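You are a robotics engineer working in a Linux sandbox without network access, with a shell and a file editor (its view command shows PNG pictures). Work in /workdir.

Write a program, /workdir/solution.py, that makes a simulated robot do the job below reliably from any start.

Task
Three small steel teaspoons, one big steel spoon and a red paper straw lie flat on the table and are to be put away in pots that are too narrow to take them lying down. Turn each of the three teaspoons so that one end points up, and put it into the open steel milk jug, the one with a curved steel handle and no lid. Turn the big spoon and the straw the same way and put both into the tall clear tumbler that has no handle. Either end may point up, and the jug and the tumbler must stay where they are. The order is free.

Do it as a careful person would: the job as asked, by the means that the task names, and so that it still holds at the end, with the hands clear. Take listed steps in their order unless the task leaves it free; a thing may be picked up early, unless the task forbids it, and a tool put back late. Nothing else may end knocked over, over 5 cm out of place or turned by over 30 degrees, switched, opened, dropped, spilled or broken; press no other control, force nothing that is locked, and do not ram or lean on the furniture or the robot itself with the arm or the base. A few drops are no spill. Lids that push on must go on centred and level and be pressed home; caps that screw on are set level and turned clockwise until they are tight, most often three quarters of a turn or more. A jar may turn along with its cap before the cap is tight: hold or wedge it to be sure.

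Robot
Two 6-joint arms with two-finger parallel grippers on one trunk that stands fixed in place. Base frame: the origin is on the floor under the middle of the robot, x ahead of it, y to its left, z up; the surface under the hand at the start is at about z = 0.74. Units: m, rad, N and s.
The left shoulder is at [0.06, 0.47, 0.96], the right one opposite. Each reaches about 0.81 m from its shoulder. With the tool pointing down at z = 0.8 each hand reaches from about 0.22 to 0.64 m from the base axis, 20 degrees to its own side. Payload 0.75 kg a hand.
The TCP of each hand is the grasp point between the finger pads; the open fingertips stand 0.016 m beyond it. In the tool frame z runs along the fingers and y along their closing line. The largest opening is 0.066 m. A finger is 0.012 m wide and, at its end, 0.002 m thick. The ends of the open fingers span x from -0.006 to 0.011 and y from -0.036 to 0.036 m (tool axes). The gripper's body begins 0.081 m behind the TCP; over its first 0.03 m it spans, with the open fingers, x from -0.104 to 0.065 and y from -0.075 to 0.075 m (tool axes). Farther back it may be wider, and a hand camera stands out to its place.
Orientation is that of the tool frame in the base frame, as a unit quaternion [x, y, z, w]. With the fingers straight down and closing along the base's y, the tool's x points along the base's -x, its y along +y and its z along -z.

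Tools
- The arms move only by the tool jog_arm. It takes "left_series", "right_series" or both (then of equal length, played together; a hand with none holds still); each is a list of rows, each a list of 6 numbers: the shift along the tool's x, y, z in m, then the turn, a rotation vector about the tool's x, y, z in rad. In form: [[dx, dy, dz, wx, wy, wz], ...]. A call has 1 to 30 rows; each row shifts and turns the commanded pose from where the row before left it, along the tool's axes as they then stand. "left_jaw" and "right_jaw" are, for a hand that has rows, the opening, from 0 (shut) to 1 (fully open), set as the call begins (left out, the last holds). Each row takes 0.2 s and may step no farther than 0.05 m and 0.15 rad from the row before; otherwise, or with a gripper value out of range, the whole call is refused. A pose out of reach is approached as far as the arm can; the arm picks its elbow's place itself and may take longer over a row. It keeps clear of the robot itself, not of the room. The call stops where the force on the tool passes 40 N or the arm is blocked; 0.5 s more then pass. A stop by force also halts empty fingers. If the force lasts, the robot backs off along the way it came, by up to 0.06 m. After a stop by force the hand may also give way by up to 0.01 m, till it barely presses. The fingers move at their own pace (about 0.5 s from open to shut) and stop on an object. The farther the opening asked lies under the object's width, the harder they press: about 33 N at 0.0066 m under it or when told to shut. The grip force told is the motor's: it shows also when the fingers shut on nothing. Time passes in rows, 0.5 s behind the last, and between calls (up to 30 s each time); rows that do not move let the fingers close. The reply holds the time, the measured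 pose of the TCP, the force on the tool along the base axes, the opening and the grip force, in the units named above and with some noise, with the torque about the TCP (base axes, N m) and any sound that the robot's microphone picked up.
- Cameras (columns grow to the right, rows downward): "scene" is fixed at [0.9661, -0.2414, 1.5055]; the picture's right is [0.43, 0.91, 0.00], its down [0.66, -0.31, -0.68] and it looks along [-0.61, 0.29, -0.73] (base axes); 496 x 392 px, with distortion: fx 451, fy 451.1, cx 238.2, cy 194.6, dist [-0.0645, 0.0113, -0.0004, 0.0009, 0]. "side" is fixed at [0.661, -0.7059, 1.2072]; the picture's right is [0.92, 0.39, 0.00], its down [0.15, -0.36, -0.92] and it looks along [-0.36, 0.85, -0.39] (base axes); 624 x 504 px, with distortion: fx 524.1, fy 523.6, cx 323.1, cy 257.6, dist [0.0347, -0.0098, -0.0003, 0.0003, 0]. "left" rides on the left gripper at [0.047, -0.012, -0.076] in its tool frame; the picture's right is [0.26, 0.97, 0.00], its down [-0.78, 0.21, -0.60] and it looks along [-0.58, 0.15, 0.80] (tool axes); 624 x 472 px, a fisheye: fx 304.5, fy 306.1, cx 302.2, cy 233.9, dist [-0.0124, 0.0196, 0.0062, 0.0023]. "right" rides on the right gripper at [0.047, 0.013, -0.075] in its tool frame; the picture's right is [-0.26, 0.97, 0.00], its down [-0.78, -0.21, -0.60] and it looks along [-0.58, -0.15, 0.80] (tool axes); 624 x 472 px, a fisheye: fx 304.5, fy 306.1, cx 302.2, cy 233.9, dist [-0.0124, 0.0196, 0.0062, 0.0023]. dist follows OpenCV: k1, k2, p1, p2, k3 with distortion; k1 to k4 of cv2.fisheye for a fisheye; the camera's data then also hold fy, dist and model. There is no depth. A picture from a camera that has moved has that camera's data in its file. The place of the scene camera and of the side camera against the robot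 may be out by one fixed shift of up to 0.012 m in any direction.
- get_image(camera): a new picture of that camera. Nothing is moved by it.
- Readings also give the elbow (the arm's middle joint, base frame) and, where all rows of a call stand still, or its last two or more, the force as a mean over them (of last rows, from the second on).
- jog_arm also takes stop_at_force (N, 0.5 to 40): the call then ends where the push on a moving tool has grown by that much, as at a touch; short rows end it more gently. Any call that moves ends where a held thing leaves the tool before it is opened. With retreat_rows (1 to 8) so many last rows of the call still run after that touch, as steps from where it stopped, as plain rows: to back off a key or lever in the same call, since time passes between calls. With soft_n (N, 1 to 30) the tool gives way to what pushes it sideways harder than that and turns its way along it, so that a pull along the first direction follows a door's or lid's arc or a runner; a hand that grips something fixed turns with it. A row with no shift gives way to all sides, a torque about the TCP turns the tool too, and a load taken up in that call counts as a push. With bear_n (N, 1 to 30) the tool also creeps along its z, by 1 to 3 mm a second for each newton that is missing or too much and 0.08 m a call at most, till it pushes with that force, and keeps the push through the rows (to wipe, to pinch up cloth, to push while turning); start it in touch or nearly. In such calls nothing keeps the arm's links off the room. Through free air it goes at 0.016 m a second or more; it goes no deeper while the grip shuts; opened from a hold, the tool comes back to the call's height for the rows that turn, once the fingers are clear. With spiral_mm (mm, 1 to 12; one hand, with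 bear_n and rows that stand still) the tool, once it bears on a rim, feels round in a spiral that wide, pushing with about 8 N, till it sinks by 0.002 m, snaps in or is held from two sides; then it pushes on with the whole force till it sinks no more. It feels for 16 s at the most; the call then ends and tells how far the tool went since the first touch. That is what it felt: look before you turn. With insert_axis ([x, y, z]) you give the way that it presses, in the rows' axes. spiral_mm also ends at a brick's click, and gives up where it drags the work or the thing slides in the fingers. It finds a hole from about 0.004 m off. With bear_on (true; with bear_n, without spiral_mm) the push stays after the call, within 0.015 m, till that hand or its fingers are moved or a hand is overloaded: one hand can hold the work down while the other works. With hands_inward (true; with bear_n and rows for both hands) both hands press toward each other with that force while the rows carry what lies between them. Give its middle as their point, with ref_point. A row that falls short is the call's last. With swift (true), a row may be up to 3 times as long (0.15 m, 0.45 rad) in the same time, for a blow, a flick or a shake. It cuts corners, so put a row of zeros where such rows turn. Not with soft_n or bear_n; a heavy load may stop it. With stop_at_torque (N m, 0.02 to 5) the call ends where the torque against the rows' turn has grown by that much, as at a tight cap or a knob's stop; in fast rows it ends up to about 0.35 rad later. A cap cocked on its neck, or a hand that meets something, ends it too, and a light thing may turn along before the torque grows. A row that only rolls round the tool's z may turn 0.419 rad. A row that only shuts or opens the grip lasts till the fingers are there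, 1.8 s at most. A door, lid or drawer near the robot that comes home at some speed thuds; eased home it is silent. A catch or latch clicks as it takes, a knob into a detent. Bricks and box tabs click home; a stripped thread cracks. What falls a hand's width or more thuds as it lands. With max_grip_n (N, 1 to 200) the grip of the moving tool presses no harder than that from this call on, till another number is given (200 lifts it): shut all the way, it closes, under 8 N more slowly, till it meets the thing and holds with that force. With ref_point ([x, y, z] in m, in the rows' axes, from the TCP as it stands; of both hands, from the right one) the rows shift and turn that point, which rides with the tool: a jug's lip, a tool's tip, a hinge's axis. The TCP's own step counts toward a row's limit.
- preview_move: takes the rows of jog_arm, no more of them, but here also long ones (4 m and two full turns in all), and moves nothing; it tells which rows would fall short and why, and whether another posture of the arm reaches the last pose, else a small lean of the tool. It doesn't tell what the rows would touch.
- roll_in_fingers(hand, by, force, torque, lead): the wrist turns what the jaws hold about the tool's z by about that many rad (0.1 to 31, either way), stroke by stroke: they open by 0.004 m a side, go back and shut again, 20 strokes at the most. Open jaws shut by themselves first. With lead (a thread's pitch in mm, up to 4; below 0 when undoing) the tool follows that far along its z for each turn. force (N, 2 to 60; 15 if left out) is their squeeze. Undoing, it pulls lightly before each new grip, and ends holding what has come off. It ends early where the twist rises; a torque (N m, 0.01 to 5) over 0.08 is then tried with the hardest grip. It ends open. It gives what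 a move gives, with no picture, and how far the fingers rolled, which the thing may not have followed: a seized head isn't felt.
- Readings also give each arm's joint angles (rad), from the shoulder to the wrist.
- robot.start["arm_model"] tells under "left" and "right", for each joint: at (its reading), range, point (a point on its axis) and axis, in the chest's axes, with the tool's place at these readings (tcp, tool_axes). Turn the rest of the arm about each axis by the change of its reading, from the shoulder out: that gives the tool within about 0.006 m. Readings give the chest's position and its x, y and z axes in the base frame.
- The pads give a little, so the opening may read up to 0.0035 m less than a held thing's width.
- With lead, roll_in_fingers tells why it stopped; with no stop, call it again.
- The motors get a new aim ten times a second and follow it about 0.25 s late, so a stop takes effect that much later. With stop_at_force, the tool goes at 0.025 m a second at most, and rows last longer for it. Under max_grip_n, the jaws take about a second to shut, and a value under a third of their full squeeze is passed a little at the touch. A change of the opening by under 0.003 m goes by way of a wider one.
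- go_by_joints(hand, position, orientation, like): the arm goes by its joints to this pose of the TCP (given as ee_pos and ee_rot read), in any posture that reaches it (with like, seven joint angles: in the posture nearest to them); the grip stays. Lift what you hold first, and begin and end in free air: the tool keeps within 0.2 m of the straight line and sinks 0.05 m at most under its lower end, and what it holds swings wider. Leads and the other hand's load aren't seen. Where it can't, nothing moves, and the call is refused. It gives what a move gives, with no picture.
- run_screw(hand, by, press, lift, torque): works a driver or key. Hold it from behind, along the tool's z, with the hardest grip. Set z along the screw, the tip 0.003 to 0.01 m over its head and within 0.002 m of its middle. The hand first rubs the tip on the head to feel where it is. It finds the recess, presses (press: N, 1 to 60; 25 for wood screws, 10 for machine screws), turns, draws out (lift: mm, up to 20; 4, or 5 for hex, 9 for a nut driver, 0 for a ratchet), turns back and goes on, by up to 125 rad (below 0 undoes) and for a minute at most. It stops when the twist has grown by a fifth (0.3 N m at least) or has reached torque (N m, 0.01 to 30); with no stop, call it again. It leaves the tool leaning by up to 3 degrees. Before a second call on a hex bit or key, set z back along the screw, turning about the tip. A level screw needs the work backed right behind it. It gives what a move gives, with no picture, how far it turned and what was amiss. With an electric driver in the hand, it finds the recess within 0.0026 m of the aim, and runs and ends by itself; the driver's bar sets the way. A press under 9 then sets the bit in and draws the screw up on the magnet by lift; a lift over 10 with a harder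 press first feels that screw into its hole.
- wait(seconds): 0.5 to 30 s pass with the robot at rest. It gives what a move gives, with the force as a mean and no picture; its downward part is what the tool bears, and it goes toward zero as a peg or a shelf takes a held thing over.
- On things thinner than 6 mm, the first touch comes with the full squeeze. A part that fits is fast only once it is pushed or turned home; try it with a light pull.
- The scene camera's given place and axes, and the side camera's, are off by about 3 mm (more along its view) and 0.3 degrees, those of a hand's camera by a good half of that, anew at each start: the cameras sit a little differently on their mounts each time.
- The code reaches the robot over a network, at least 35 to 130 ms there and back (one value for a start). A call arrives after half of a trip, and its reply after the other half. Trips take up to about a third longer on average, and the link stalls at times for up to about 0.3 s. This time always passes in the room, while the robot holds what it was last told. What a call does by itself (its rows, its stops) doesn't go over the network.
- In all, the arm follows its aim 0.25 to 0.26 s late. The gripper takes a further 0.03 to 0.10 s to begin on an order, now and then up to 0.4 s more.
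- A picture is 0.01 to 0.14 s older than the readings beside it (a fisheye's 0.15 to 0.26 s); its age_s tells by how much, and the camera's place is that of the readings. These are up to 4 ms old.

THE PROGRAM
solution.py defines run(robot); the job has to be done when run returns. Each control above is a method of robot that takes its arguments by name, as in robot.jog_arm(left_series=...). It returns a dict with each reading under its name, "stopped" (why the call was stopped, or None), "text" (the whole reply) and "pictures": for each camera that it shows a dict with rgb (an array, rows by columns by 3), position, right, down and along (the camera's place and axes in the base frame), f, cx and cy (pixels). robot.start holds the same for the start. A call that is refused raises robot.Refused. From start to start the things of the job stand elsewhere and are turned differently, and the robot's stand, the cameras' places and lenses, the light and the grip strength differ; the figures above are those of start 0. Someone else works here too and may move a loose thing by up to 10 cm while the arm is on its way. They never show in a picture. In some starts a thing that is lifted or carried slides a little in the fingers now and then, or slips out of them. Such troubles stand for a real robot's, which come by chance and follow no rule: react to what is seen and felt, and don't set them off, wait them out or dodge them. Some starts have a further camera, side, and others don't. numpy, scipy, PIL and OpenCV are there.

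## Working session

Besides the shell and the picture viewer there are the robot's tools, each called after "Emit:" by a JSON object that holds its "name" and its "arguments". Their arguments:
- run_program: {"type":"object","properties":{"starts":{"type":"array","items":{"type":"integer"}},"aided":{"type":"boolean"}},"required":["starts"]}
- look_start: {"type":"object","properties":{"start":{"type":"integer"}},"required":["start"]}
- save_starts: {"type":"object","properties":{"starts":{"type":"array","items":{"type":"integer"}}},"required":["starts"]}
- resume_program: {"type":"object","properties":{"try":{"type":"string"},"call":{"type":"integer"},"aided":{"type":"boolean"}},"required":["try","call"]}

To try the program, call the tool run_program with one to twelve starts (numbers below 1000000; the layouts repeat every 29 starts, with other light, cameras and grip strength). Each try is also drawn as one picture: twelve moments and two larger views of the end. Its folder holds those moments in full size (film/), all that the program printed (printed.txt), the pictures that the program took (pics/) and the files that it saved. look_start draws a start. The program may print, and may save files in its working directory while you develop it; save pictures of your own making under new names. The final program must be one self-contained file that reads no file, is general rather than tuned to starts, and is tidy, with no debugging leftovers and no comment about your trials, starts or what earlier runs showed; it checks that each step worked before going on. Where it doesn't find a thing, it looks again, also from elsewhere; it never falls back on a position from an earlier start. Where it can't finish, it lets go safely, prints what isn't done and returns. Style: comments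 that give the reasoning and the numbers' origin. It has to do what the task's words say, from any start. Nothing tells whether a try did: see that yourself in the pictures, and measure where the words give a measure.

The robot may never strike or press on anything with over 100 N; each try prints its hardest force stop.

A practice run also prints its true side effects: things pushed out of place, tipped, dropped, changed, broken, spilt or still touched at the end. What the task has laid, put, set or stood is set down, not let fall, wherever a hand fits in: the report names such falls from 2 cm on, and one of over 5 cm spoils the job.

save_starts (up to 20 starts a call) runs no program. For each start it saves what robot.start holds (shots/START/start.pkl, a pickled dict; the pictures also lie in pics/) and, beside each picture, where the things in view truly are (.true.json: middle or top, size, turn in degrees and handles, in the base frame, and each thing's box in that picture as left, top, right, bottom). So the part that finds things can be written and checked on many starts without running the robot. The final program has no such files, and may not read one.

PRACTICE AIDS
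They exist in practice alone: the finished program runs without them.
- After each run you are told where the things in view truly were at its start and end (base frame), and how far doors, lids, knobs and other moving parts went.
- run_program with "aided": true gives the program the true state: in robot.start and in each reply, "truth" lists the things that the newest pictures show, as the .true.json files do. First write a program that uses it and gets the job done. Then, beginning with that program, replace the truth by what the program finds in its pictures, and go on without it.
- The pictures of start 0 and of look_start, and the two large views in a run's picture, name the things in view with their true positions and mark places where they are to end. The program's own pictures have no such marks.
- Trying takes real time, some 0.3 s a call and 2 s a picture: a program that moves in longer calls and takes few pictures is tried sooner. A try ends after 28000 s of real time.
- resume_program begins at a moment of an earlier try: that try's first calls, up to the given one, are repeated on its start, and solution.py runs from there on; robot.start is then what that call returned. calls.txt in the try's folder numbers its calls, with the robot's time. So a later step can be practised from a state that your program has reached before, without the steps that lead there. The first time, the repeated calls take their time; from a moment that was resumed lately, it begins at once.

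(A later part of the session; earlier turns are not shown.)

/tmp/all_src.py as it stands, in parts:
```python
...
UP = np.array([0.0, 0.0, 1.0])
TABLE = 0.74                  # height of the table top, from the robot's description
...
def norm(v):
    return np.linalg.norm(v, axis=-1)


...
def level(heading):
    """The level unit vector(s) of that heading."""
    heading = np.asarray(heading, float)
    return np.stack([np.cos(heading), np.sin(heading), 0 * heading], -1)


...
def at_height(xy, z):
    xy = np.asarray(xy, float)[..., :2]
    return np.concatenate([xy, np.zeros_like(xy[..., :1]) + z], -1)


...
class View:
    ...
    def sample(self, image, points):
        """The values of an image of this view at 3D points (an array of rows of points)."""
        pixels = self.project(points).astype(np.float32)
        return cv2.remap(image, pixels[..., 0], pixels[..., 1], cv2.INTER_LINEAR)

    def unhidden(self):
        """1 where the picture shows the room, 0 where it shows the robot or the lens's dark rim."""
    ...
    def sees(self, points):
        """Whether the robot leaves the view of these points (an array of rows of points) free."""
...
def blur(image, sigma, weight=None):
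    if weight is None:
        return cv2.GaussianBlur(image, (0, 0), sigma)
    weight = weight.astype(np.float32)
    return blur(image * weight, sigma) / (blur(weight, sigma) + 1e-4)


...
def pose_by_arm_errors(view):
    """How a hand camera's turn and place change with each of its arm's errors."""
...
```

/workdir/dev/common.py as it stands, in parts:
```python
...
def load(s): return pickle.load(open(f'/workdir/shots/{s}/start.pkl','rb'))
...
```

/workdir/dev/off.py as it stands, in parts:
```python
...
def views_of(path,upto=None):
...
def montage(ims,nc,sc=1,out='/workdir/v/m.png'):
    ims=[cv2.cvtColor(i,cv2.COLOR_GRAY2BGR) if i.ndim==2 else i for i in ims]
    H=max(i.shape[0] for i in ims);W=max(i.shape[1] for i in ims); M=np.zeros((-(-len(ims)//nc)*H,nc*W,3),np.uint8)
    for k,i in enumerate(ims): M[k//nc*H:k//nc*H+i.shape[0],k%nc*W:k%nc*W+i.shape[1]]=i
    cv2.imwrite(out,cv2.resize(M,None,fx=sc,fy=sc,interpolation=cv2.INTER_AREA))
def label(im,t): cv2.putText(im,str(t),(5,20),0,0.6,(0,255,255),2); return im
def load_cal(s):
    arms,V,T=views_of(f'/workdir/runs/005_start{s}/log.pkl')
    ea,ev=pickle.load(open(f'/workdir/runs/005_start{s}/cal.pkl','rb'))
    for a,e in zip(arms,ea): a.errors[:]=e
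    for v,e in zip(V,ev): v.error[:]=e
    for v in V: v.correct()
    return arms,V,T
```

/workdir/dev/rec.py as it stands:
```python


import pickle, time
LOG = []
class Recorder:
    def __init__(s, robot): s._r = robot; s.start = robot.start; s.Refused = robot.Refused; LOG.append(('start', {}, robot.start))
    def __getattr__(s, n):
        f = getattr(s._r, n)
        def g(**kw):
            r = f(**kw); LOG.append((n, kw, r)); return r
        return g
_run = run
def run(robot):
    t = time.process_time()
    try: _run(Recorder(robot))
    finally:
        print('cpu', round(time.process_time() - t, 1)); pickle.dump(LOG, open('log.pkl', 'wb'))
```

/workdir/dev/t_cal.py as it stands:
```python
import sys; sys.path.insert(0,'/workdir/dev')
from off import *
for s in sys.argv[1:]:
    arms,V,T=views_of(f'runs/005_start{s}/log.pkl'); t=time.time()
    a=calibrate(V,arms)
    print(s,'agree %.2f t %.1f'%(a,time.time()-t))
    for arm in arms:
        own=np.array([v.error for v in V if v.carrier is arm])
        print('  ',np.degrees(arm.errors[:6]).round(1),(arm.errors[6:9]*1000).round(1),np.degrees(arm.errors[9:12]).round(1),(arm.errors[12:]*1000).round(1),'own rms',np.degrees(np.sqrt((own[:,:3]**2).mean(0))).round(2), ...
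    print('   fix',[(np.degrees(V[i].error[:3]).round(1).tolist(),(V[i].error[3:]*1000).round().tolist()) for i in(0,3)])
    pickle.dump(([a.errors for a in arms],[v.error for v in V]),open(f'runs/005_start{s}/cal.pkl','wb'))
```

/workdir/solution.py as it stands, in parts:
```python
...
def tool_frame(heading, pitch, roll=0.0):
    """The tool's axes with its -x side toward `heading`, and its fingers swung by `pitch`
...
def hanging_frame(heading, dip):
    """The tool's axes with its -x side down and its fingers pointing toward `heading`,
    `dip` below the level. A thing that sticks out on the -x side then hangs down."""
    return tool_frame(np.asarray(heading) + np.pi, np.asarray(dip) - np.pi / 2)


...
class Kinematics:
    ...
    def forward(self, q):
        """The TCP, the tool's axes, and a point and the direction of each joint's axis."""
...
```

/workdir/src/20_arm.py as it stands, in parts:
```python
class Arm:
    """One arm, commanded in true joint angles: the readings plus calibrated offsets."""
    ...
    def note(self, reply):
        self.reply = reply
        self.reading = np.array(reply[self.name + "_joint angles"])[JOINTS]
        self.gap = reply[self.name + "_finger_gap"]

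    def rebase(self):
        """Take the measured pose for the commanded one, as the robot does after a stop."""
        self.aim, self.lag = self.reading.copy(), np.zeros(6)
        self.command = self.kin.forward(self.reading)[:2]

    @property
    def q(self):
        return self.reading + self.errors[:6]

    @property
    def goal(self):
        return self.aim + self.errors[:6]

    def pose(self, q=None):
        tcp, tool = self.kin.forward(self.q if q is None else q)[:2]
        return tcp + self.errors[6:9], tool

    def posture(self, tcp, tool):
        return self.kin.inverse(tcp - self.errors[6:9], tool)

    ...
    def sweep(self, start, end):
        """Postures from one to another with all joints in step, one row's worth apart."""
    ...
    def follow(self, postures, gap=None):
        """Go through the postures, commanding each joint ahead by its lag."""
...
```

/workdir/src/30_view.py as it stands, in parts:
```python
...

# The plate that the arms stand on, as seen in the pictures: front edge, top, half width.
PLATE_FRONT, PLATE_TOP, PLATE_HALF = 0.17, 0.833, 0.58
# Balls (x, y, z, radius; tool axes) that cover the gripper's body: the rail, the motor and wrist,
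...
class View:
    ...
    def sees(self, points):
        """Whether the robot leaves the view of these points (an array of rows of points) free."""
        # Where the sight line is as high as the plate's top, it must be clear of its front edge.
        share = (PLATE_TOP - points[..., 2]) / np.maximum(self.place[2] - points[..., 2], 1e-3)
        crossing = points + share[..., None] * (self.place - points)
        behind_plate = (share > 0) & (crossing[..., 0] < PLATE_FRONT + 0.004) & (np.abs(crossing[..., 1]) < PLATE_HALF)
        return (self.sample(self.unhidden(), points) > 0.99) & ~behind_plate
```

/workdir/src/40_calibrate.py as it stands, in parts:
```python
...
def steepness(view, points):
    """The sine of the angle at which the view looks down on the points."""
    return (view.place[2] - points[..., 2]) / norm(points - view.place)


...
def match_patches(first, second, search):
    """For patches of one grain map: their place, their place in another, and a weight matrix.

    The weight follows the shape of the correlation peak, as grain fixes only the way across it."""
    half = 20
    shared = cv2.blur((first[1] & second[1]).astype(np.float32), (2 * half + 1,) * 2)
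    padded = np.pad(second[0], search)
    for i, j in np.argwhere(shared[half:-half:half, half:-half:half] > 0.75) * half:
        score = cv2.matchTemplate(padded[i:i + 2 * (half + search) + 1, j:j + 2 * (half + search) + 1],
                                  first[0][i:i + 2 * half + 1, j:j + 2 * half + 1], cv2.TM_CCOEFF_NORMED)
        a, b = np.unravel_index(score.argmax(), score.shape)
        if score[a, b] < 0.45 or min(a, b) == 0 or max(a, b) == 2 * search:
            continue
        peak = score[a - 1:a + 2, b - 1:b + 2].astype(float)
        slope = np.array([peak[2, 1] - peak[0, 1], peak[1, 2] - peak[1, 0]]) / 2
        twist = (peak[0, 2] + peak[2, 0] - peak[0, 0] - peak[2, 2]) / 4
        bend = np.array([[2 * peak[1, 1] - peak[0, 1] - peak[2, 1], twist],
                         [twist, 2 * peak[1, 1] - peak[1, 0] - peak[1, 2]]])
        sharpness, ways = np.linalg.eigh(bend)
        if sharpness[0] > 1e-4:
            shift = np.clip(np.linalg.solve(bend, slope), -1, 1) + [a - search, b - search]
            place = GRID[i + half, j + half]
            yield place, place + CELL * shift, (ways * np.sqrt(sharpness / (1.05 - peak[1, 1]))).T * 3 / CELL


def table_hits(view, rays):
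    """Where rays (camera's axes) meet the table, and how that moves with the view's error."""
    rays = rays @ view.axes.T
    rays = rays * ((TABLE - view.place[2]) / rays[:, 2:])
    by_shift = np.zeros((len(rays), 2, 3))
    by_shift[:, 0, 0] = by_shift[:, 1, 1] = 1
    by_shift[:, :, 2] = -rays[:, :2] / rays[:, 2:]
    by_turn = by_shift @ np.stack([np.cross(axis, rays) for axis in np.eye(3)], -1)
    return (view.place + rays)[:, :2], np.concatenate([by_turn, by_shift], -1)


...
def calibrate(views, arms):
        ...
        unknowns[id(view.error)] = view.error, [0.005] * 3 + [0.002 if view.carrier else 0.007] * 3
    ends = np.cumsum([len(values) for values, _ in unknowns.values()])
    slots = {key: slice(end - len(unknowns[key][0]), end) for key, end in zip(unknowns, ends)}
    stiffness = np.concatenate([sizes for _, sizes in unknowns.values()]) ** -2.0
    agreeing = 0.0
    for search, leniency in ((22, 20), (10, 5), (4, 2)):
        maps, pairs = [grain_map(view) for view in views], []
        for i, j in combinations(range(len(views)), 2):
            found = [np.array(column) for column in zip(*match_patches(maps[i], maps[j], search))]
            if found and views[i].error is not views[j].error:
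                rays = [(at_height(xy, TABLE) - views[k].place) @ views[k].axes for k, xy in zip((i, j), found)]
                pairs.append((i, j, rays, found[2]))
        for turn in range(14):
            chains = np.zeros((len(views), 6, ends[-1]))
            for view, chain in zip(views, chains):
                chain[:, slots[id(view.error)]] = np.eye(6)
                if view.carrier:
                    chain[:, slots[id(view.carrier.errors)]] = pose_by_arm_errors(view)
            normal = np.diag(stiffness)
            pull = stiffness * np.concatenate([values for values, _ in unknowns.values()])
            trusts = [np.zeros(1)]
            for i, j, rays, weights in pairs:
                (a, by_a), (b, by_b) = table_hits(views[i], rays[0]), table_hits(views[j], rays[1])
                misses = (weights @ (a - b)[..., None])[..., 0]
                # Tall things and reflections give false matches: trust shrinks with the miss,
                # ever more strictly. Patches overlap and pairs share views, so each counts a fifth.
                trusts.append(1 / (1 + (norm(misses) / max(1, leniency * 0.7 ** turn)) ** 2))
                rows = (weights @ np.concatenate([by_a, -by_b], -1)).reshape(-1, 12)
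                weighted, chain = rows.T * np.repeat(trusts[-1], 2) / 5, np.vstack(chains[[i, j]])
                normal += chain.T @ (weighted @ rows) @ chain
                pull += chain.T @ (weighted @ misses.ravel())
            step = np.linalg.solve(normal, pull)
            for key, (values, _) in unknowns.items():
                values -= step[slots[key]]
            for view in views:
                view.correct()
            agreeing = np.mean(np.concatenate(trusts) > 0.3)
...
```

View /workdir/v/m.png

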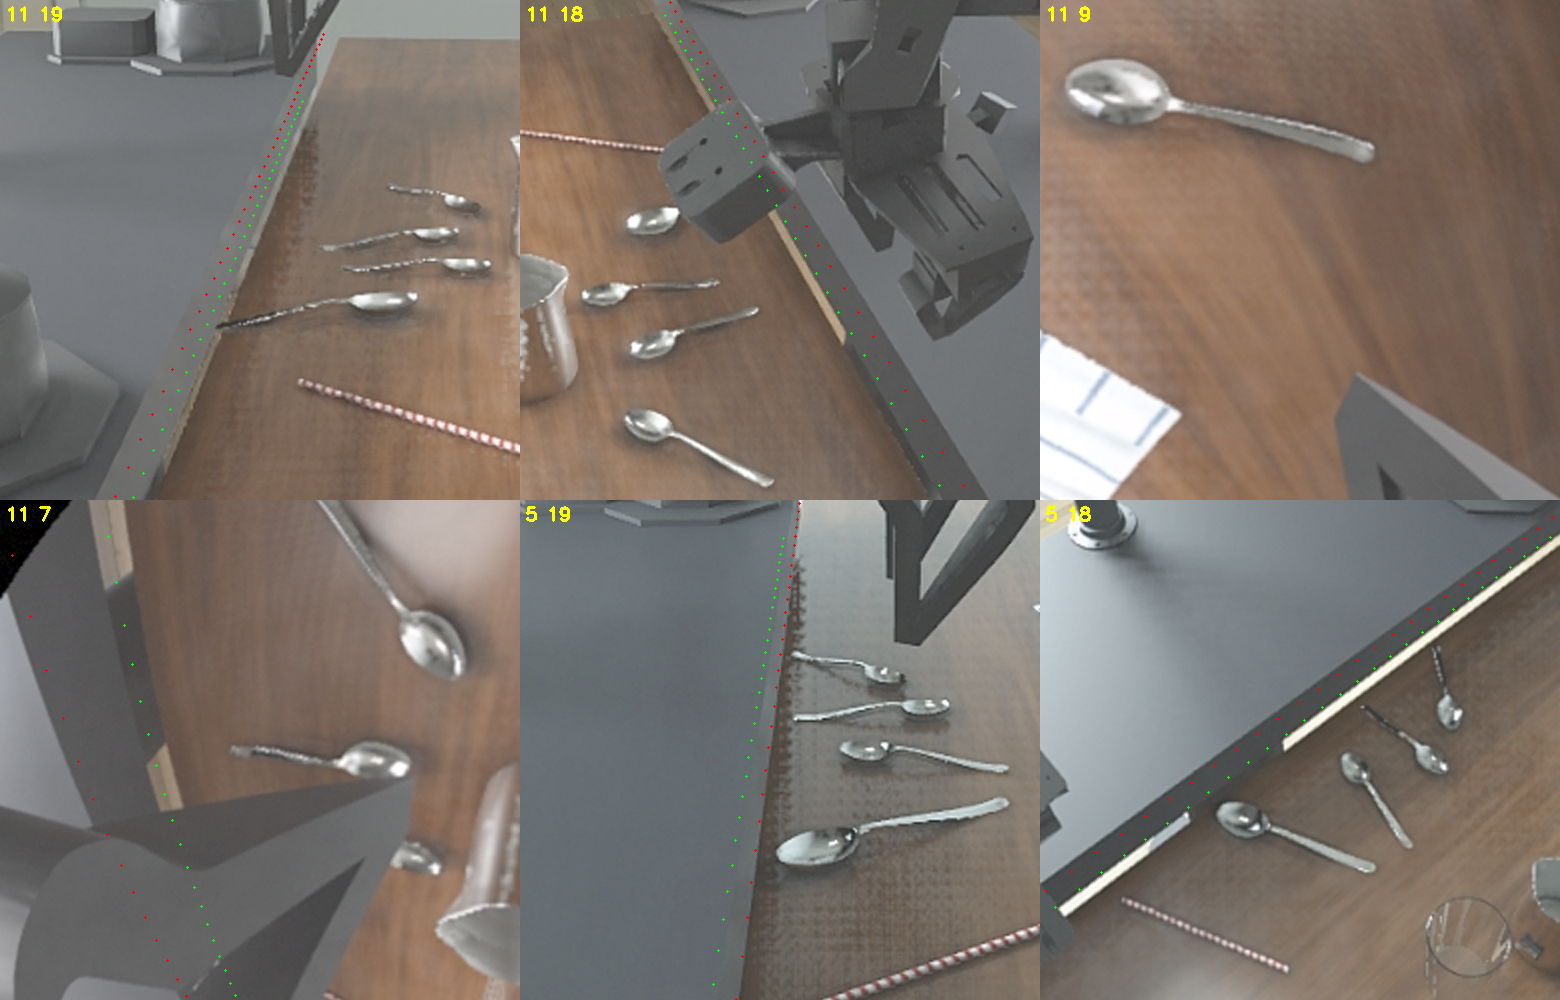

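```bash
cd /workdir; python3 - <<'E'
import sys; sys.path.insert(0,'dev')
from off import *
xs=np.arange(.12,.22,.001); zs=np.arange(.76,.87,.001); ys=np.linspace(-.25,.25,30)
tot=0;out=[]
for s in (1,5,6,7,10,11,13,16,21,22,25,27):
  arms,V,T=load_cal(s); acc=np.zeros((len(xs),len(zs)))
  for v in V:
    g=np.log(blur(v.rgb.sum(-1),.8)+20); G=np.hypot(cv2.Sobel(g,5,1,0),cv2.Sobel(g,5,0,1))
    P=np.stack(np.meshgrid(xs,zs,ys,indexing='ij'),-1)[...,[0,2,1]].reshape(-1,len(ys),3)
    m=v.sample(v.unhidden(),P)>.99; e=np.minimum(v.sample(G,P),.4)
    acc+=((e*m).sum(1)/(m.sum(1)+5)).reshape(acc.shape)
  tot=tot+acc
im=(255*(tot-tot.min())/np.ptp(tot)).astype(np.uint8)
from scipy.ndimage import maximum_filter
for i,j in np.argwhere((tot==maximum_filter(tot,7))&(im>120)): print(xs[i],zs[j],im[i,j])
E
```

```text
0.16000000000000003 0.76 154
0.17300000000000004 0.771 255
0.17300000000000004 0.8340000000000001 182
0.17800000000000005 0.795 169
0.18200000000000005 0.78 229
0.18600000000000005 0.76 186
0.18600000000000005 0.8440000000000001 204
0.19800000000000006 0.796 192
0.20700000000000007 0.782 155
0.21600000000000008 0.76 184
0.21700000000000008 0.767 190
0.21800000000000008 0.794 197
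0.21900000000000008 0.8170000000000001 206
0.21900000000000008 0.8300000000000001 165
0.21900000000000008 0.8380000000000001 160
0.21900000000000008 0.8680000000000001 149
```

```bash
cd /workdir; python3 - <<'E'
s=open('src/30_view.py').read()
s=s.replace('''# The plate that the arms stand on, as seen in the pictures: front edge, top, half width.
PLATE_FRONT, PLATE_TOP, PLATE_HALF = 0.17, 0.833, 0.58''','''# The plate that the arms stand on, as the cameras show it: front, underside, top, half width.
PLATE_FRONT, PLATE_UNDER, PLATE_TOP, PLATE_HALF = 0.174, 0.771, 0.834, 0.58''')
a=s.index("        # Where the sight line is as high")
s=s[:a]+'''        free = self.sample(self.unhidden(), points) > 0.99
        # Where the sight line is level with the plate, it must be in front of it or beside it.
        for height in (PLATE_UNDER, PLATE_TOP):
            share = (height - points[..., 2]) / np.maximum(self.place[2] - points[..., 2], 1e-3)
            x, y = (points[..., k] + share * (self.place[k] - points[..., k]) for k in (0, 1))
            free &= (share < 0) | (x > PLATE_FRONT + 0.004) | (np.abs(y) > PLATE_HALF)
        return free
'''
open('src/30_view.py','w').write(s)
s=open('src/20_arm.py').read()
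s=s.replace('''    @property
    def q(self):''','''    def take_over(self):
        """Rows add to the commanded pose, which isn't told at the start; so command a known one."""
        self.lag = self.lag_range.mean(0)
        self.command = tcp, tool = self.kin.forward(self.aim + self.lag)[:2]
        self.note(self.robot.go_by_joints(hand=self.name, position=tcp.tolist(),
                                          orientation=Rotation.from_matrix(tool).as_quat().tolist(),
                                          like=list(self.reply[self.name + "_joint angles"])))

    @property
    def q(self):''')
open('src/20_arm.py','w').write(s)
E
cat > dev/e4.py <<'E'

def survey_poses(side):
    r=np.radians
    return [((.33,.12*side,1.02),tool_frame(r(-15*side),r(-20))),
            ((.45,.10*side,1.04),tool_frame(r(-20*side),r(3))),
            ((.48,.24*side,0.99),tool_frame(r(-85*side),r(12))),
            ((.45,.18*side,1.00),hanging_frame(r(-10*side),r(35))),
            ((.38,.26*side,0.98),tool_frame(r(35*side),r(5))),
            ((.27,.40*side,1.04),tool_frame(r(-40*side),r(10)))]
def run(robot):
    arms=[Arm(robot,h) for h in('left','right')]
    f=open('out.txt','w')
    for a in arms: a.take_over()
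    def go(a,p,R):
        q=a.posture(np.array(p),R); a.follow(a.sweep(a.goal,q)); e=((a.pose()[0]-p)*1000).round(1); dq=np.degrees(a.q-q).round(1)
        r=robot.wait(seconds=.5)
        for b in arms: b.note(r)
        print(a.name,np.degrees(q).round(),e,dq,((a.pose()[0]-p)*1000).round(1),np.degrees(a.q-q).round(1),file=f)
    go(arms[1],*survey_poses(-1)[-1])
    for a in arms:
        for p,R in survey_poses(a.side):
            go(a,p,R); robot.get_image(camera=a.name)
    for c in('scene','side'): robot.get_image(camera=c)
    f.close()
E
cat src/*.py dev/e4.py dev/rec.py > solution.py; python3 - <<'E'
import sys; sys.path.insert(0,'/workdir/dev')
from off import *
exec(open('/workdir/dev/e4.py').read())
arms,V,T=views_of('/workdir/runs/005_start1/log.pkl')
for a in arms:
    for p,R in survey_poses(a.side): print(np.degrees(a.posture(np.array(p),R)).round())
from common import load
C=np.array([load(s)['pictures']['scene']['position'] for s in range(40)]); print(C.round(2).tolist())
E
```

```text
[ 48.  29.  58.  11. 110.  35.]
[nan nan nan nan nan nan]
[ 24.  20.  77.  11.  77. -62.]
[ 49.   4. 113. -68.  34. -91.]
[36.  5. 99. -5. 74. 72.]
[ 15. -32. 124.   4.  79. -26.]
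[ 48.  29.  58.  11. 110.  35.]
[nan nan nan nan nan nan]
[ 24.  20.  77.  11.  77. -62.]
[ 49.   4. 114. -68.  34. -91.]
[36.  5. 99. -5. 74. 72.]
[ 15. -32. 124.   4.  79. -26.]
[[0.97, -0.24, 1.51], [0.79, 0.41, 1.41], [0.84, 0.77, 1.79], [0.77, 0.24, 1.64], [0.85, 0.25, 1.5], [0.64, -0.35, 1.61], [0.58, -0.61, 1.41], [-0.21, -0.46, 1.37], [0.89, 0.09, 1.64], [0.63, -0.52, 1.5], [0.93, 0.39, 1.46], [0.46, 0.68, 1.37], [0.78, -0.41, 1.55], [0.52, -0.54, 1.62], [0.56, -0.94, 1.69], [0.75, 0.42, 1.67], [0.58, -0.4, 1.63], [0.87, 0.28, 1.41], [0.86, 0.81, 1.52], [0.8, -0.66, 1.38], [0.77, -0.52, 1.54], [0.25, 0.75, 1.35], [0.85, -1.16, 1.95], [0.95, -0.25, 1.34], [0.76, -0.44, 1.54], [0.64, -0.46, 1.53], [0.81, -0.46, 1.4], [0.77, 0.02, 1.66], [0.86, 0.19, 1.62], [0.93, 0.12, 1.62], [0.7, 0.35, 1.55], [0.88, -0.72, 1.71], [0.96, -0.01, 1.51], [0.99, -0.22, 1.41], [0.7, 0.48, 1.46], [0.68, -0.56, 1.44], [0.64, -0.47, 1.6], [0.83, -0.46, 1.45], [0.75, 0.25, 1.61], [0.64, -0.64, 1.53]]
```

Emit:
{"name": "run_program", "arguments": {"starts": [13,25], "aided": true}}

```text
start 13: the program crashed; ended at 8 s after 7 calls; force stops 0; side effects: none; picture: runs/006_start13/film.png
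truly, at the start (base frame, m): teaspoon middle [0.389, 0.016, 0.747], turned 97.0 degrees; steel milk jug middle [0.501, 0.115, 0.795], turned 170.0 degrees; teaspoon middle [0.272, 0.131, 0.747], turned -79.0 degrees; teaspoon middle [0.365, 0.303, 0.747], turned 119.0 degrees; dessert spoon middle [0.323, -0.116, 0.749], turned -177.0 degrees; tall tumbler middle [0.503, -0.06, 0.798], turned -77.0 degrees; paper straw middle [0.337, -0.274, 0.743], turned 83.0 degrees
truly, at the end (base frame, m): teaspoon middle [0.389, 0.016, 0.747], turned 97.0 degrees; steel milk jug middle [0.501, 0.115, 0.795], turned 170.0 degrees; teaspoon middle [0.272, 0.131, 0.747], turned -79.0 degrees; teaspoon middle [0.365, 0.303, 0.747], turned 119.0 degrees; dessert spoon middle [0.323, -0.116, 0.749], turned -177.0 degrees; tall tumbler middle [0.503, -0.06, 0.798], turned -77.0 degrees; paper straw middle [0.337, -0.274, 0.743], turned 83.0 degrees; frother switch middle [0.525, -0.36, 0.769], slid to 0.0 (shut 0.0, open 0.008); battery milk frother middle [0.525, -0.349, 0.753], turned -90.0 degrees; frother whisk middle [0.525, -0.48, 0.753], turned to -0.0 degrees (shut 0.0, open 360.0)
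truly, parts that move: frother switch slides from 0 (shut) to 8 (open) mm: 0 at the start, 0 to 0 on the way, 0 at the end; frother whisk turns from 0 (shut) to 360 (open) degrees: -0 at the start, -0 to -0 on the way, -0 at the end
  r = _umath_linalg.det(a, signature=signature)
cpu 0.0
Traceback (most recent call last):
  File "solution.py", line 560, in run
    try: _run(Recorder(robot))
         ~~~~^^^^^^^^^^^^^^^^^
  File "solution.py", line 543, in run
    go(a,p,R); robot.get_image(camera=a.name)
    ~~^^^^^^^
  File "solution.py", line 536, in go
    q=a.posture(np.array(p),R); a.follow(a.sweep(a.goal,q)); e=((a.pose()[0]-p)*1000).round(1); dq=np.degrees(a.q-q).round(1)
                                         ~~~~~~~^^^^^^^^^^
  File "solution.py", line 198, in sweep
    turns = norm(rotvec(tool[1:] @ tool[:-1].transpose(0, 2, 1)))
                 ~~~~~~^^^^^^^^^^^^^^^^^^^^^^^^^^^^^^^^^^^^^^^^^
  File "solution.py", line 25, in rotvec
    return Rotation.from_matrix(matrix).as_rotvec()
           ~~~~~~~~~~~~~~~~~~~~^^^^^^^^
  File "scipy/spatial/transform/_rotation.pyx", line 1159, in scipy.spatial.transform._rotation.Rotation.from_matrix
numpy.linalg.LinAlgError: SVD did not converge

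start 25: the program crashed; ended at 9 s after 7 calls; force stops 0; side effects: none; picture: runs/006_start25/film.png
truly, at the start (base frame, m): teaspoon middle [0.32, 0.07, 0.747], turned -24.0 degrees; steel milk jug middle [0.478, 0.13, 0.795], turned 0.0 degrees; teaspoon middle [0.323, 0.168, 0.747], turned 16.0 degrees; teaspoon middle [0.277, 0.328, 0.747], turned 130.0 degrees; dessert spoon middle [0.308, -0.085, 0.749], turned 35.0 degrees; tall tumbler middle [0.575, 0.01, 0.798], turned 127.0 degrees; paper straw middle [0.421, -0.15, 0.743], turned -95.0 degrees; frother switch middle [0.475, -0.31, 0.769], slid to 0.0 (shut 0.0, open 0.008); battery milk frother middle [0.475, -0.299, 0.753], turned -90.0 degrees
truly, at the end (base frame, m): teaspoon middle [0.32, 0.07, 0.747], turned -24.0 degrees; steel milk jug middle [0.478, 0.13, 0.795], turned 0.0 degrees; teaspoon middle [0.323, 0.168, 0.747], turned 16.0 degrees; teaspoon middle [0.277, 0.328, 0.747], turned 130.0 degrees; dessert spoon middle [0.308, -0.085, 0.749], turned 35.0 degrees; tall tumbler middle [0.575, 0.01, 0.798], turned 127.0 degrees; paper straw middle [0.421, -0.15, 0.743], turned -95.0 degrees; frother switch middle [0.475, -0.31, 0.769], slid to 0.0 (shut 0.0, open 0.008); frother whisk middle [0.475, -0.43, 0.753], turned to -0.0 degrees (shut 0.0, open 360.0); battery milk frother middle [0.475, -0.299, 0.753], turned -90.0 degrees
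truly, parts that move: frother switch slides from 0 (shut) to 8 (open) mm: 0 at the start, 0 to 0 on the way, 0 at the end; frother whisk turns from 0 (shut) to 360 (open) degrees: -0 at the start, -0 to -0 on the way, -0 at the end
  r = _umath_linalg.det(a, signature=signature)
cpu 0.0
Traceback (most recent call last):
  File "solution.py", line 560, in run
    try: _run(Recorder(robot))
         ~~~~^^^^^^^^^^^^^^^^^
  File "solution.py", line 543, in run
    go(a,p,R); robot.get_image(camera=a.name)
    ~~^^^^^^^
  File "solution.py", line 536, in go
    q=a.posture(np.array(p),R); a.follow(a.sweep(a.goal,q)); e=((a.pose()[0]-p)*1000).round(1); dq=np.degrees(a.q-q).round(1)
                                         ~~~~~~~^^^^^^^^^^
  File "solution.py", line 198, in sweep
    turns = norm(rotvec(tool[1:] @ tool[:-1].transpose(0, 2, 1)))
                 ~~~~~~^^^^^^^^^^^^^^^^^^^^^^^^^^^^^^^^^^^^^^^^^
  File "solution.py", line 25, in rotvec
    return Rotation.from_matrix(matrix).as_rotvec()
           ~~~~~~~~~~~~~~~~~~~~^^^^^^^^
  File "scipy/spatial/transform/_rotation.pyx", line 1159, in scipy.spatial.transform._rotation.Rotation.from_matrix
numpy.linalg.LinAlgError: SVD did not converge
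```

```bash
cd /workdir; rm -rf runs/006_*; sed -i 's/((.45,.10\*side,1.04),tool_frame(r(-20\*side),r(3)))/((.43,.13*side,1.04),tool_frame(r(-22*side),r(6)))/' dev/e4.py; cat src/*.py dev/e4.py dev/rec.py > solution.py; python3 - <<'E'
import sys; sys.path.insert(0,'/workdir/dev')
from off import *
exec(open('/workdir/dev/e4.py').read())
arms,V,T=views_of('/workdir/runs/005_start1/log.pkl')
for a in arms[:1]:
    for p,R in survey_poses(a.side): print(np.degrees(a.posture(np.array(p),R)).round())
E
```

```text
[ 48.  29.  58.  11. 110.  35.]
[43. 26. 57. -2. 91. 21.]
[ 24.  20.  77.  11.  77. -62.]
[ 49.   4. 113. -68.  34. -91.]
[36.  5. 99. -5. 74. 72.]
[ 15. -32. 124.   4.  79. -26.]
```

Emit:
{"name": "run_program", "arguments": {"starts": [13,25], "aided": true}}

```text
start 13: the program ran to its end; ended at 61 s after 44 calls; force stops 0; side effects: none; picture: runs/007_start13/film.png
truly, at the start (base frame, m): teaspoon middle [0.389, 0.016, 0.747], turned 97.0 degrees; steel milk jug middle [0.501, 0.115, 0.795], turned 170.0 degrees; teaspoon middle [0.272, 0.131, 0.747], turned -79.0 degrees; teaspoon middle [0.365, 0.303, 0.747], turned 119.0 degrees; dessert spoon middle [0.323, -0.116, 0.749], turned -177.0 degrees; tall tumbler middle [0.503, -0.06, 0.798], turned -77.0 degrees; paper straw middle [0.337, -0.274, 0.743], turned 83.0 degrees
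truly, at the end (base frame, m): teaspoon middle [0.389, 0.016, 0.747], turned 97.0 degrees; steel milk jug middle [0.501, 0.115, 0.795], turned 170.0 degrees; teaspoon middle [0.272, 0.131, 0.747], turned -79.0 degrees; teaspoon middle [0.365, 0.303, 0.747], turned 119.0 degrees; dessert spoon middle [0.323, -0.116, 0.749], turned -177.0 degrees; tall tumbler middle [0.503, -0.06, 0.798], turned -77.0 degrees; paper straw middle [0.337, -0.274, 0.743], turned 83.0 degrees; frother switch middle [0.525, -0.36, 0.769], slid to 0.0 (shut 0.0, open 0.008); battery milk frother middle [0.525, -0.349, 0.753], turned -90.0 degrees; frother whisk middle [0.525, -0.48, 0.753], turned to -0.0 degrees (shut 0.0, open 360.0)
truly, parts that move: frother switch slides from 0 (shut) to 8 (open) mm: 0 at the start, 0 to 0 on the way, 0 at the end; frother whisk turns from 0 (shut) to 360 (open) degrees: -0 at the start, -0 to -0 on the way, -0 at the end
cpu 0.4

start 25: the program ran to its end; ended at 62 s after 44 calls; force stops 0; side effects: none; picture: runs/007_start25/film.png
truly, at the start (base frame, m): teaspoon middle [0.32, 0.07, 0.747], turned -24.0 degrees; steel milk jug middle [0.478, 0.13, 0.795], turned 0.0 degrees; teaspoon middle [0.323, 0.168, 0.747], turned 16.0 degrees; teaspoon middle [0.277, 0.328, 0.747], turned 130.0 degrees; dessert spoon middle [0.308, -0.085, 0.749], turned 35.0 degrees; tall tumbler middle [0.575, 0.01, 0.798], turned 127.0 degrees; paper straw middle [0.421, -0.15, 0.743], turned -95.0 degrees; frother switch middle [0.475, -0.31, 0.769], slid to 0.0 (shut 0.0, open 0.008); battery milk frother middle [0.475, -0.299, 0.753], turned -90.0 degrees
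truly, at the end (base frame, m): teaspoon middle [0.32, 0.07, 0.747], turned -24.0 degrees; steel milk jug middle [0.478, 0.13, 0.795], turned 0.0 degrees; teaspoon middle [0.323, 0.168, 0.747], turned 16.0 degrees; teaspoon middle [0.277, 0.328, 0.747], turned 130.0 degrees; dessert spoon middle [0.308, -0.085, 0.749], turned 35.0 degrees; tall tumbler middle [0.575, 0.01, 0.798], turned 127.0 degrees; paper straw middle [0.421, -0.15, 0.743], turned -95.0 degrees; frother switch middle [0.475, -0.31, 0.769], slid to 0.0 (shut 0.0, open 0.008); frother whisk middle [0.475, -0.43, 0.753], turned to -0.0 degrees (shut 0.0, open 360.0); battery milk frother middle [0.475, -0.299, 0.753], turned -90.0 degrees
truly, parts that move: frother switch slides from 0 (shut) to 8 (open) mm: 0 at the start, 0 to 0 on the way, 0 at the end; frother whisk turns from 0 (shut) to 360 (open) degrees: -0 at the start, -0 to -0 on the way, -0 at the end; moka pot lid turns from 0 (shut) to 112 (open) degrees: -0 at the start, -0 to -0 on the way, -0 at the end; hot plate dial turns from -170 (shut) to 0 (open) degrees: -170 at the start, -170 to -170 on the way, -170 at the end
cpu 0.4
```

```bash
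cd /workdir; cat runs/007_start13/out.txt; sed -i 's#def load_cal(s):#def load_cal(s):\n    d=f"/workdir/runs/005_start{s}" if isinstance(s,int) else "/workdir/runs/"+s#; s#views_of(f./workdir/runs/005_start{s}/log.pkl.)#views_of(d+"/log.pkl")#; s#open(f./workdir/runs/005_start{s}/cal.pkl.,#open(d+"/cal.pkl",#' dev/off.py; sed -i "s#runs/005_start{s}#runs/{s}#g" dev/t_cal.py; export OMP_NUM_THREADS=1; python3 dev/t_cal.py 007_start13 & python3 dev/t_cal.py 007_start25; wait; cat > dev/t_res.py <<'E'
import sys; sys.path.insert(0,'dev')
from off import *
np.set_printoptions(precision=1,suppress=True,linewidth=200)
for s in sys.argv[1:]:
    arms,V,T=load_cal(s)
    for a in arms:
        prev=None
        for v in V:
            if v.carrier is a:
                J=pose_by_arm_errors(v)[:,:6]
                W=np.diag([1/.002]*3+[1/.002]*3)
                dq=np.linalg.solve(J.T@W@W@J+np.eye(6)/.02**2,J.T@W@W@v.error)
                print(a.name[0],np.degrees(v.error[:3]),v.error[3:]*1000,'dq',np.degrees(dq),'q',np.degrees(v.reading).round(),'' if prev is None else np.sign(v.reading-prev).astype(int))
                prev=v.reading
E
python3 dev/t_res.py 007_start13
```

```text
right [ 15. -32. 124.   4.  79. -26.] [-0.8 -0.1  2.8] [-0.  -0.9  0.2  0.1 -0.3 -0.2] [-1.6 -0.8  2.3] [-0.1 -1.2  0.5  0.1 -0.4 -0.3]
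left [ 48.  29.  58.  11. 110.  35.] [0.9 0.8 2.7] [-0.1 -0.2 -0.3 -0.1  0.2 -0. ] [1.8 0.6 2.8] [-0.2 -0.  -0.6 -0.   0.3 -0.1]
left [43. 26. 57. -2. 91. 21.] [ 2.3 -0.4 -3.2] [-0.1  0.6 -0.4 -0.1  0.   0. ] [ 2.5 -0.7 -1.2] [-0.1  0.5 -0.6 -0.1  0.  -0.2]
left [ 24.  20.  77.  11.  77. -62.] [ 0.6  0.6 -3.8] [-0.1  0.3  0.2  0.1 -0.2  0. ] [ 0.   0.7 -3.4] [-0.1  0.2  0.3  0.1 -0.2 -0.2]
left [ 49.   4. 113. -68.  34. -91.] [ 0.   0.6 -0.9] [-0.1 -0.   0.   0.4 -0.2 -0.4] [-0.6  0.2 -0.3] [-0.  -0.1  0.2  0.1 -0.2 -0.4]
left [36.  5. 99. -5. 74. 72.] [0.8 0.1 2.2] [-0.  -0.1 -0.4 -0.1  0.3 -0.1] [ 1.1 -0.3  2.7] [-0.2 -0.1 -0.5  0.3  0.3 -0.1]
left [ 15. -32. 124.   4.  79. -26.] [-1.8  0.7  3.1] [ 0.1 -0.9  0.1 -0.2  0.1  0.3] [-2.2  1.2  2.9] [-0.1 -1.1  0.2 -0.1  0.1  0.1]
right [ 48.  29.  58.  11. 110.  35.] [-1.4  1.5  2.6] [ 0.2 -0.3 -0.   0.2 -0.1  0.4] [-1.1  2.1  2.2] [ 0.2 -0.1 -0.3  0.3 -0.   0.5]
right [43. 26. 57. -2. 91. 21.] [ 1.   0.3 -0.8] [-0.1  0.6 -0.9  0.2  0.7 -0.2] [3.2 0.2 0.9] [-0.2  0.4 -0.9 -0.   0.2 -0.2]
right [ 24.  20.  77.  11.  77. -63.] [ 1.   1.3 -2.7] [ 0.2  0.5 -0.2 -0.2 -0.1  0.3] [ 1.1  0.3 -2.2] [-0.1  0.3 -0.1  0.1 -0.1 -0.2]
right [ 49.   4. 113. -68.  34. -91.] [-0.5 -0.5  0.4] [ 0.1 -0.1  0.   0.2  0.3  0. ] [-1.3  0.3 -0.1] [ 0.2 -0.1  0.1  0.1  0.2 -0.1]
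right [36.  5. 99. -5. 74. 72.] [ 0.4 -0.   1. ] [-0.1 -0.1 -0.   0.2 -0.1 -0. ] [0.3 0.4 1.5] [-0.1 -0.1 -0.1  0.3  0.1  0.1]
right [ 15. -32. 124.   4.  79. -26.] [-0.6 -0.   4.6] [-0.  -0.9 -0.2  0.1 -0.   0.2] [-1.4 -0.7  4.3] [-0.1 -1.  -0.1  0.1  0.1 -0.1]
007_start25 agree 0.81 t 68.6
   [-0.3 -0.2  0.4  1.5 -1.2  3. ] [-0.8 -1.7 -0.5] [-0. -0. -0.] [ 1.7  0.1 -0.2] own rms [0.08 0.04 0.05] [0.5 0.7 0.7]
   [ 0.6  0.4 -0.3 -2.5  0.6  0. ] [ 0.1 -1.4 -0.8] [ 0.   0.1 -0. ] [-0.7  0.2  0.3] own rms [0.13 0.07 0.03] [0.7 0.5 0.8]
   fix [([0.0, 0.4, -0.1], [3.0, 0.0, -4.0]), ([0.0, -0.1, -0.2], [-1.0, 9.0, 2.0])]
007_start13 agree 0.85 t 75.0
   [-0.6 -0.1  0.2  1.5  1.9  2.7] [ 4.4  2.7 -1.3] [-0.1  0.  -0. ] [-2.   0.8  0.2] own rms [0.13 0.05 0.04] [1.1 0.9 0.5]
   [ 0.1  0.6 -0.5  0.8 -0.1 -4. ] [-2.4  0.7 -0.3] [ 0.1 -0.  -0.1] [-0.9  0.4  0.1] own rms [0.11 0.12 0.04] [0.4 0.9 0.6]
   fix [([-0.0, -0.2, -0.1], [-2.0, -3.0, 0.0]), ([-0.1, 0.1, 0.3], [-4.0, -7.0, 0.0])]
l [-0.  0. -0.] [1.4 1.3 0.2] dq [-0.3 -0.  -0.   0.   0.  -0.3] q [50.  7. 80.  0. 94. 50.] 
l [-0.  -0.  -0.1] [0.8 1.1 0.5] dq [-0.1 -0.  -0.  -0.1  0.1 -0.2] q [ 47.  29.  57.  11. 110.  35.] [-1  1 -1  1  1 -1]
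l [-0. -0.  0.] [-0.6  0.9 -0.1] dq [-0.  -0.2  0.2  0.  -0.1 -0. ] q [43. 27. 57. -2. 91. 21.] [-1 -1 -1 -1 -1 -1]
l [-0.1 -0.   0. ] [-1.7 -0.9 -1. ] dq [ 0.2 -0.1  0.3  0.1 -0.3  0.1] q [ 24.  20.  77.  11.  77. -63.] [-1 -1  1  1 -1 -1]
l [-0.3 -0.   0. ] [-0.5 -0.2  0.3] dq [ 0.1 -0.1  0.  -0.  -0.1  0.2] q [ 49.   4. 114. -68.  34. -92.] [ 1 -1  1 -1 -1 -1]
l [ 0.2  0.1 -0. ] [ 0.4 -0.7 -0.2] dq [ 0.1  0.2 -0.2 -0.1  0.2  0.1] q [36.  5. 99. -5. 74. 72.] [-1  1 -1  1  1  1]
l [0.1 0.1 0. ] [ 1.4 -0.8 -0.1] dq [ 0.1  0.3 -0.2 -0.  -0.   0.1] q [ 15. -33. 124.   4.  79. -26.] [-1 -1  1  1  1 -1]
r [-0.1 -0.1 -0. ] [ 0.3  0.4 -1. ] dq [ 0.   0.1  0.  -0.1 -0.1  0. ] q [60. 15. 69.  0. 97. 60.] 
r [-0. -0. -0.] [ 0.3  0.2 -0.4] dq [-0.   0.1 -0.  -0.  -0.  -0. ] q [ 48.  29.  58.  12. 109.  35.] [-1  1 -1  1  1 -1]
r [-0.1 -0.1  0. ] [-0.7 -0.7 -0.1] dq [ 0.  -0.2  0.2 -0.1 -0.1 -0. ] q [43. 26. 56. -2. 91. 21.] [-1 -1 -1 -1 -1 -1]
r [ 0.2 -0.2  0.1] [-0.4 -0.5  0.1] dq [-0.  -0.2  0.2  0.1 -0.2 -0.2] q [ 24.  21.  77.  11.  77. -63.] [-1 -1  1  1 -1 -1]
r [-0.1 -0.  -0. ] [ 0.1  0.1 -0.1] dq [ 0.   0.  -0.  -0.1  0.1 -0. ] q [ 49.   4. 114. -68.  34. -91.] [ 1 -1  1 -1 -1 -1]
r [ 0.2  0.2 -0. ] [-0.3 -1.1  0.1] dq [-0.2 -0.1  0.2  0.2  0.  -0.2] q [36.  5. 99. -5. 74. 72.] [-1  1 -1  1  1  1]
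r [0.1 0.1 0. ] [0.2 1.7 1.2] dq [ 0.3  0.1 -0.3  0.1  0.2  0.3] q [ 14. -33. 124.   4.  79. -26.] [-1 -1  1  1  1 -1]
```

```bash
cd /workdir; export OMP_NUM_THREADS=1; cp runs/007_start13/cal.pkl /tmp/c13.pkl; sed -i 's/half = 20$/half, stride = 20, 32/; s/shared\[half:-half:half, half:-half:half\] > 0.75) \* half/shared[half:-half:stride, half:-half:stride] > 0.75) * stride/; s#np.repeat(trusts\[-1\], 2) / 5#np.repeat(trusts[-1], 2) / 3#; s/counts a fifth/counts a third/' src/40_calibrate.py; python3 -m cProfile -s tottime dev/t_cal.py 007_start13 | head -22
```

```text
007_start13 agree 0.85 t 42.5
   [-0.6 -0.1  0.2  1.5  1.9  2.7] [ 4.1  2.6 -0.8] [-0.1  0.  -0. ] [-1.8  0.8  0.1] own rms [0.13 0.05 0.04] [0.9 0.8 0.5]
   [ 0.2  0.6 -0.5  0.7 -0.  -4. ] [-2.1  0.5 -0.2] [ 0.1 -0.1 -0.1] [-0.7  0.3 -0.1] own rms [0.1  0.11 0.03] [0.4 0.7 0.7]
   fix [([0.0, -0.2, -0.1], [-2.0, -5.0, 2.0]), ([-0.0, -0.0, 0.3], [-4.0, -5.0, 2.0])]
         11373383 function calls (11358452 primitive calls) in 43.134 seconds

   Ordered by: internal time

   ncalls  tottime  percall  cumtime  percall filename:lineno(function)
    13673   22.869    0.002   22.869    0.002 {matchTemplate}
    97106    1.823    0.000    6.177    0.000 numeric.py:1556(cross)
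     2106    1.743    0.001    1.757    0.001 all_src.py:323(lens)
    10094    1.671    0.000    6.116    0.001 all_src.py:98(forward)
   582636    1.534    0.000    2.388    0.000 numeric.py:1420(normalize_axis_tuple)
   291318    1.046    0.000    3.911    0.000 numeric.py:1482(moveaxis)
     9195    1.006    0.000   25.534    0.003 all_src.py:426(match_patches)
        1    0.632    0.632   42.508   42.508 all_src.py:474(calibrate)
      174    0.609    0.003    2.321    0.013 all_src.py:341(project)
    12180    0.545    0.000    3.287    0.000 all_src.py:451(table_hits)
   152998    0.421    0.000    0.579    0.000 _twodim_base_impl.py:176(eye)
    41646    0.369    0.000    0.369    0.000 {method 'reduce' of 'numpy.ufunc' objects}
   240897    0.346    0.000    0.346    0.000 {method 'astype' of 'numpy.ndarray' objects}
```

```bash
cd /workdir; export OMP_NUM_THREADS=1; python3 - <<'E'
s=open('src/40_calibrate.py').read()
old=s[s.index("            found = [np.array"):s.index("            normal = np.diag(stiffness)")]
new='''            found = [np.array(column) for column in zip(*match_patches(maps[i], maps[j], search))]
            if found:
                rays = [(at_height(xy, TABLE) - views[k].place) @ views[k].axes for k, xy in zip((i, j), found)]
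                pairs.append((i, j, rays, found[2]))
        chains = np.zeros((len(views), 6, ends[-1]))
        for view, chain in zip(views, chains):
            chain[:, slots[id(view.error)]] = np.eye(6)
            if view.carrier:
                chain[:, slots[id(view.carrier.errors)]] = pose_by_arm_errors(view)
        for turn in range(14):
'''
s=s.replace(old,new)
s=s.replace("by_shift @ np.stack([np.cross(axis, rays) for axis in np.eye(3)], -1)","np.cross(rays[:, None], by_shift)")
open('src/40_calibrate.py','w').write(s)
E
python3 dev/t_cal.py 007_start13; python3 - <<'E'
import sys; sys.path.insert(0,'dev')
from off import *
ims=[]
for s in ('007_start13','007_start25'):
  arms,V,T=load_cal(s)
  for t in T:
    if t['name'] in('teaspoon','dessert spoon','paper straw'):
        a=level(np.radians(t['yaw'])); n=np.cross(UP,a); u,w=np.meshgrid(np.arange(-.11,.11,.0005),np.arange(-.03,.03,.0005))
        P=at_height(t['centre'],t['centre'][2]+.001)+u[...,None]*a+w[...,None]*n
        vs=sorted([v for v in V if v.sees(P).mean()>.97],key=lambda v:-steepness(v,P[60,220])**3/norm(P[60,220]-v.place))
        im=np.mean([v.sample(v.rgb,P) for v in vs[:2]],0); im=(255*(im/255)**.7)[...,::-1].astype(np.uint8).copy()
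        for k in range(20,440,20): im[:6,k]=255
        ims.append(label(im,len(vs)))
montage(ims,2,1.6)
E
```

```text
007_start13 agree 0.86 t 28.0
   [-0.6 -0.1  0.2  1.5  1.9  2.7] [ 4.1  2.6 -0.8] [-0.1  0.  -0. ] [-1.8  0.8  0.1] own rms [0.13 0.05 0.04] [0.9 0.8 0.5]
   [ 0.2  0.6 -0.5  0.7 -0.  -4. ] [-2.1  0.5 -0.2] [ 0.1 -0.1 -0.1] [-0.7  0.3 -0.1] own rms [0.1  0.11 0.03] [0.4 0.7 0.7]
   fix [([0.0, -0.2, -0.1], [-2.0, -5.0, 2.0]), ([-0.0, -0.0, 0.3], [-4.0, -5.0, 2.0])]
```

View /workdir/v/m.png

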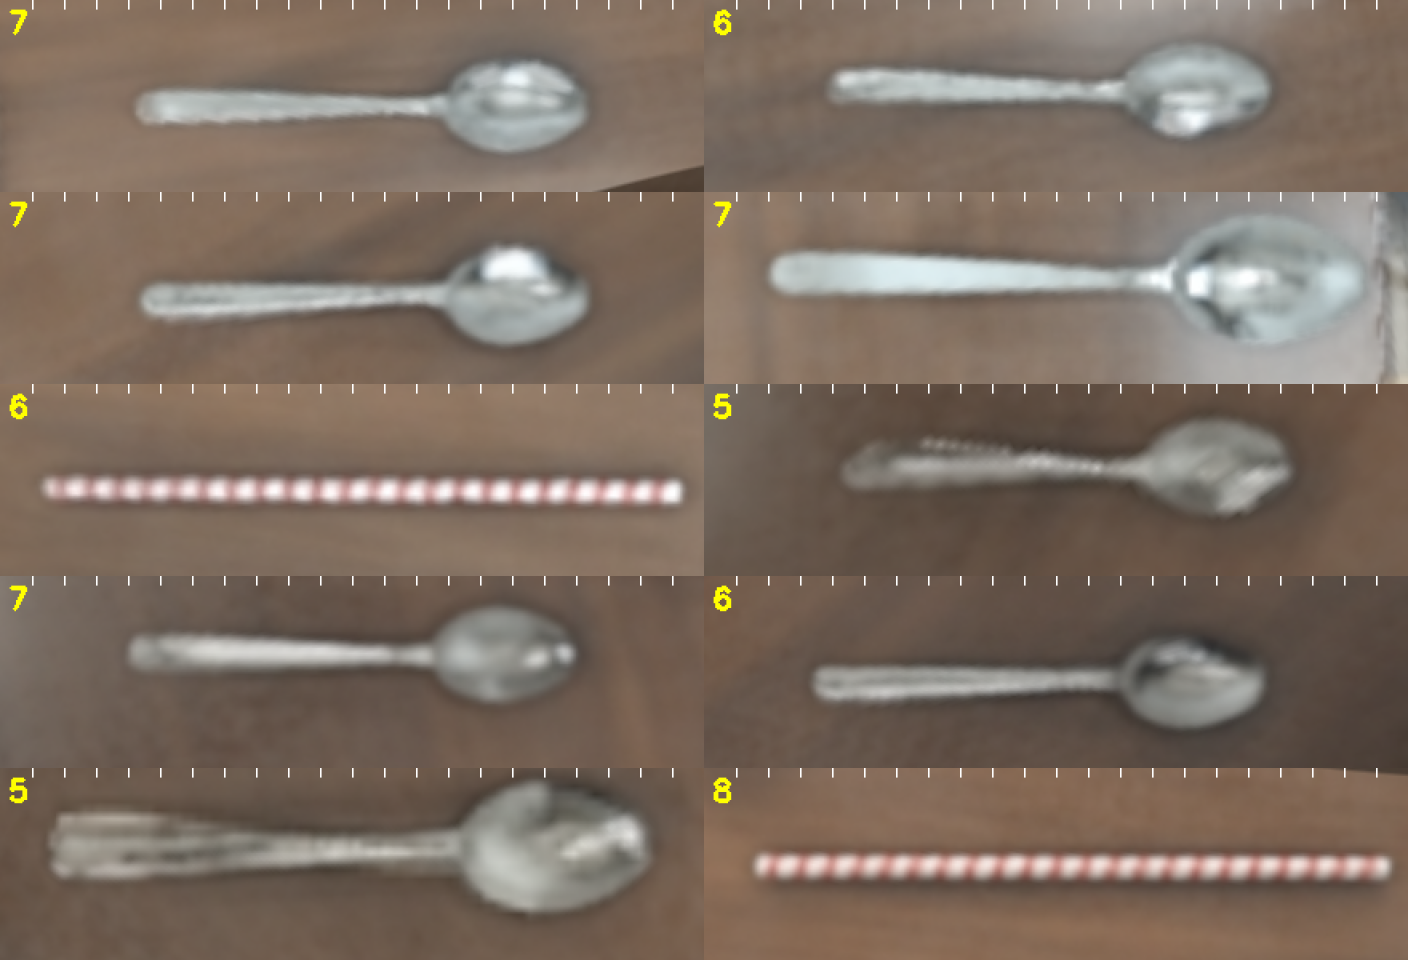

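```bash
cd /workdir; export OMP_NUM_THREADS=1; cat > dev/t_ring.py <<'E'
import sys; sys.path.insert(0,'/workdir/dev')
from off import *
def field(view,P,cell):
    seen=view.sees(P)&(steepness(view,P)>.3)
    light=blur(view.sample(np.log(view.rgb.sum(-1)+30),P),.6)
    g=np.gradient(light,axis=0)+1j*np.gradient(light,axis=1)
    return g*g/(np.abs(g)**2+.03**2)*seen,seen
ims=[]
for s in ('007_start13',5,22,16):
    arms,V,T=load_cal(s)
    for nm in ('steel milk jug','tall tumbler'):
        t=[t for t in T if t['name']==nm][0]; c=np.array(t['centre'])
        if 'jug' in nm: c=c-.0195*level(np.radians(t['yaw']))
        u=np.arange(-.09,.09,.001); G=np.stack(np.meshgrid(u,u,indexing='ij'),-1)+c[:2]
        best=None
        for z in np.arange(.843,.862,.002):
            F=[field(v,at_height(G,z),.001) for v in V if v.cam not in('side',)]; f=sum(a for a,b in F)/(sum(b*1. for a,b in F)+1)
            e=(np.abs(f)**2)[40:140,40:140].sum()
            if best is None or e>best[0]: best=e,z,f
        ims.append(label(cv2.resize(np.clip(np.abs(best[2])*400,0,255).astype(np.uint8),None,fx=2,fy=2),'%.3f'%best[1]))
        cv2.circle(ims[-1],(180,180),2,255,-1)
montage(ims,4)
E
python3 dev/t_ring.py
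```

```text
(no output)
```

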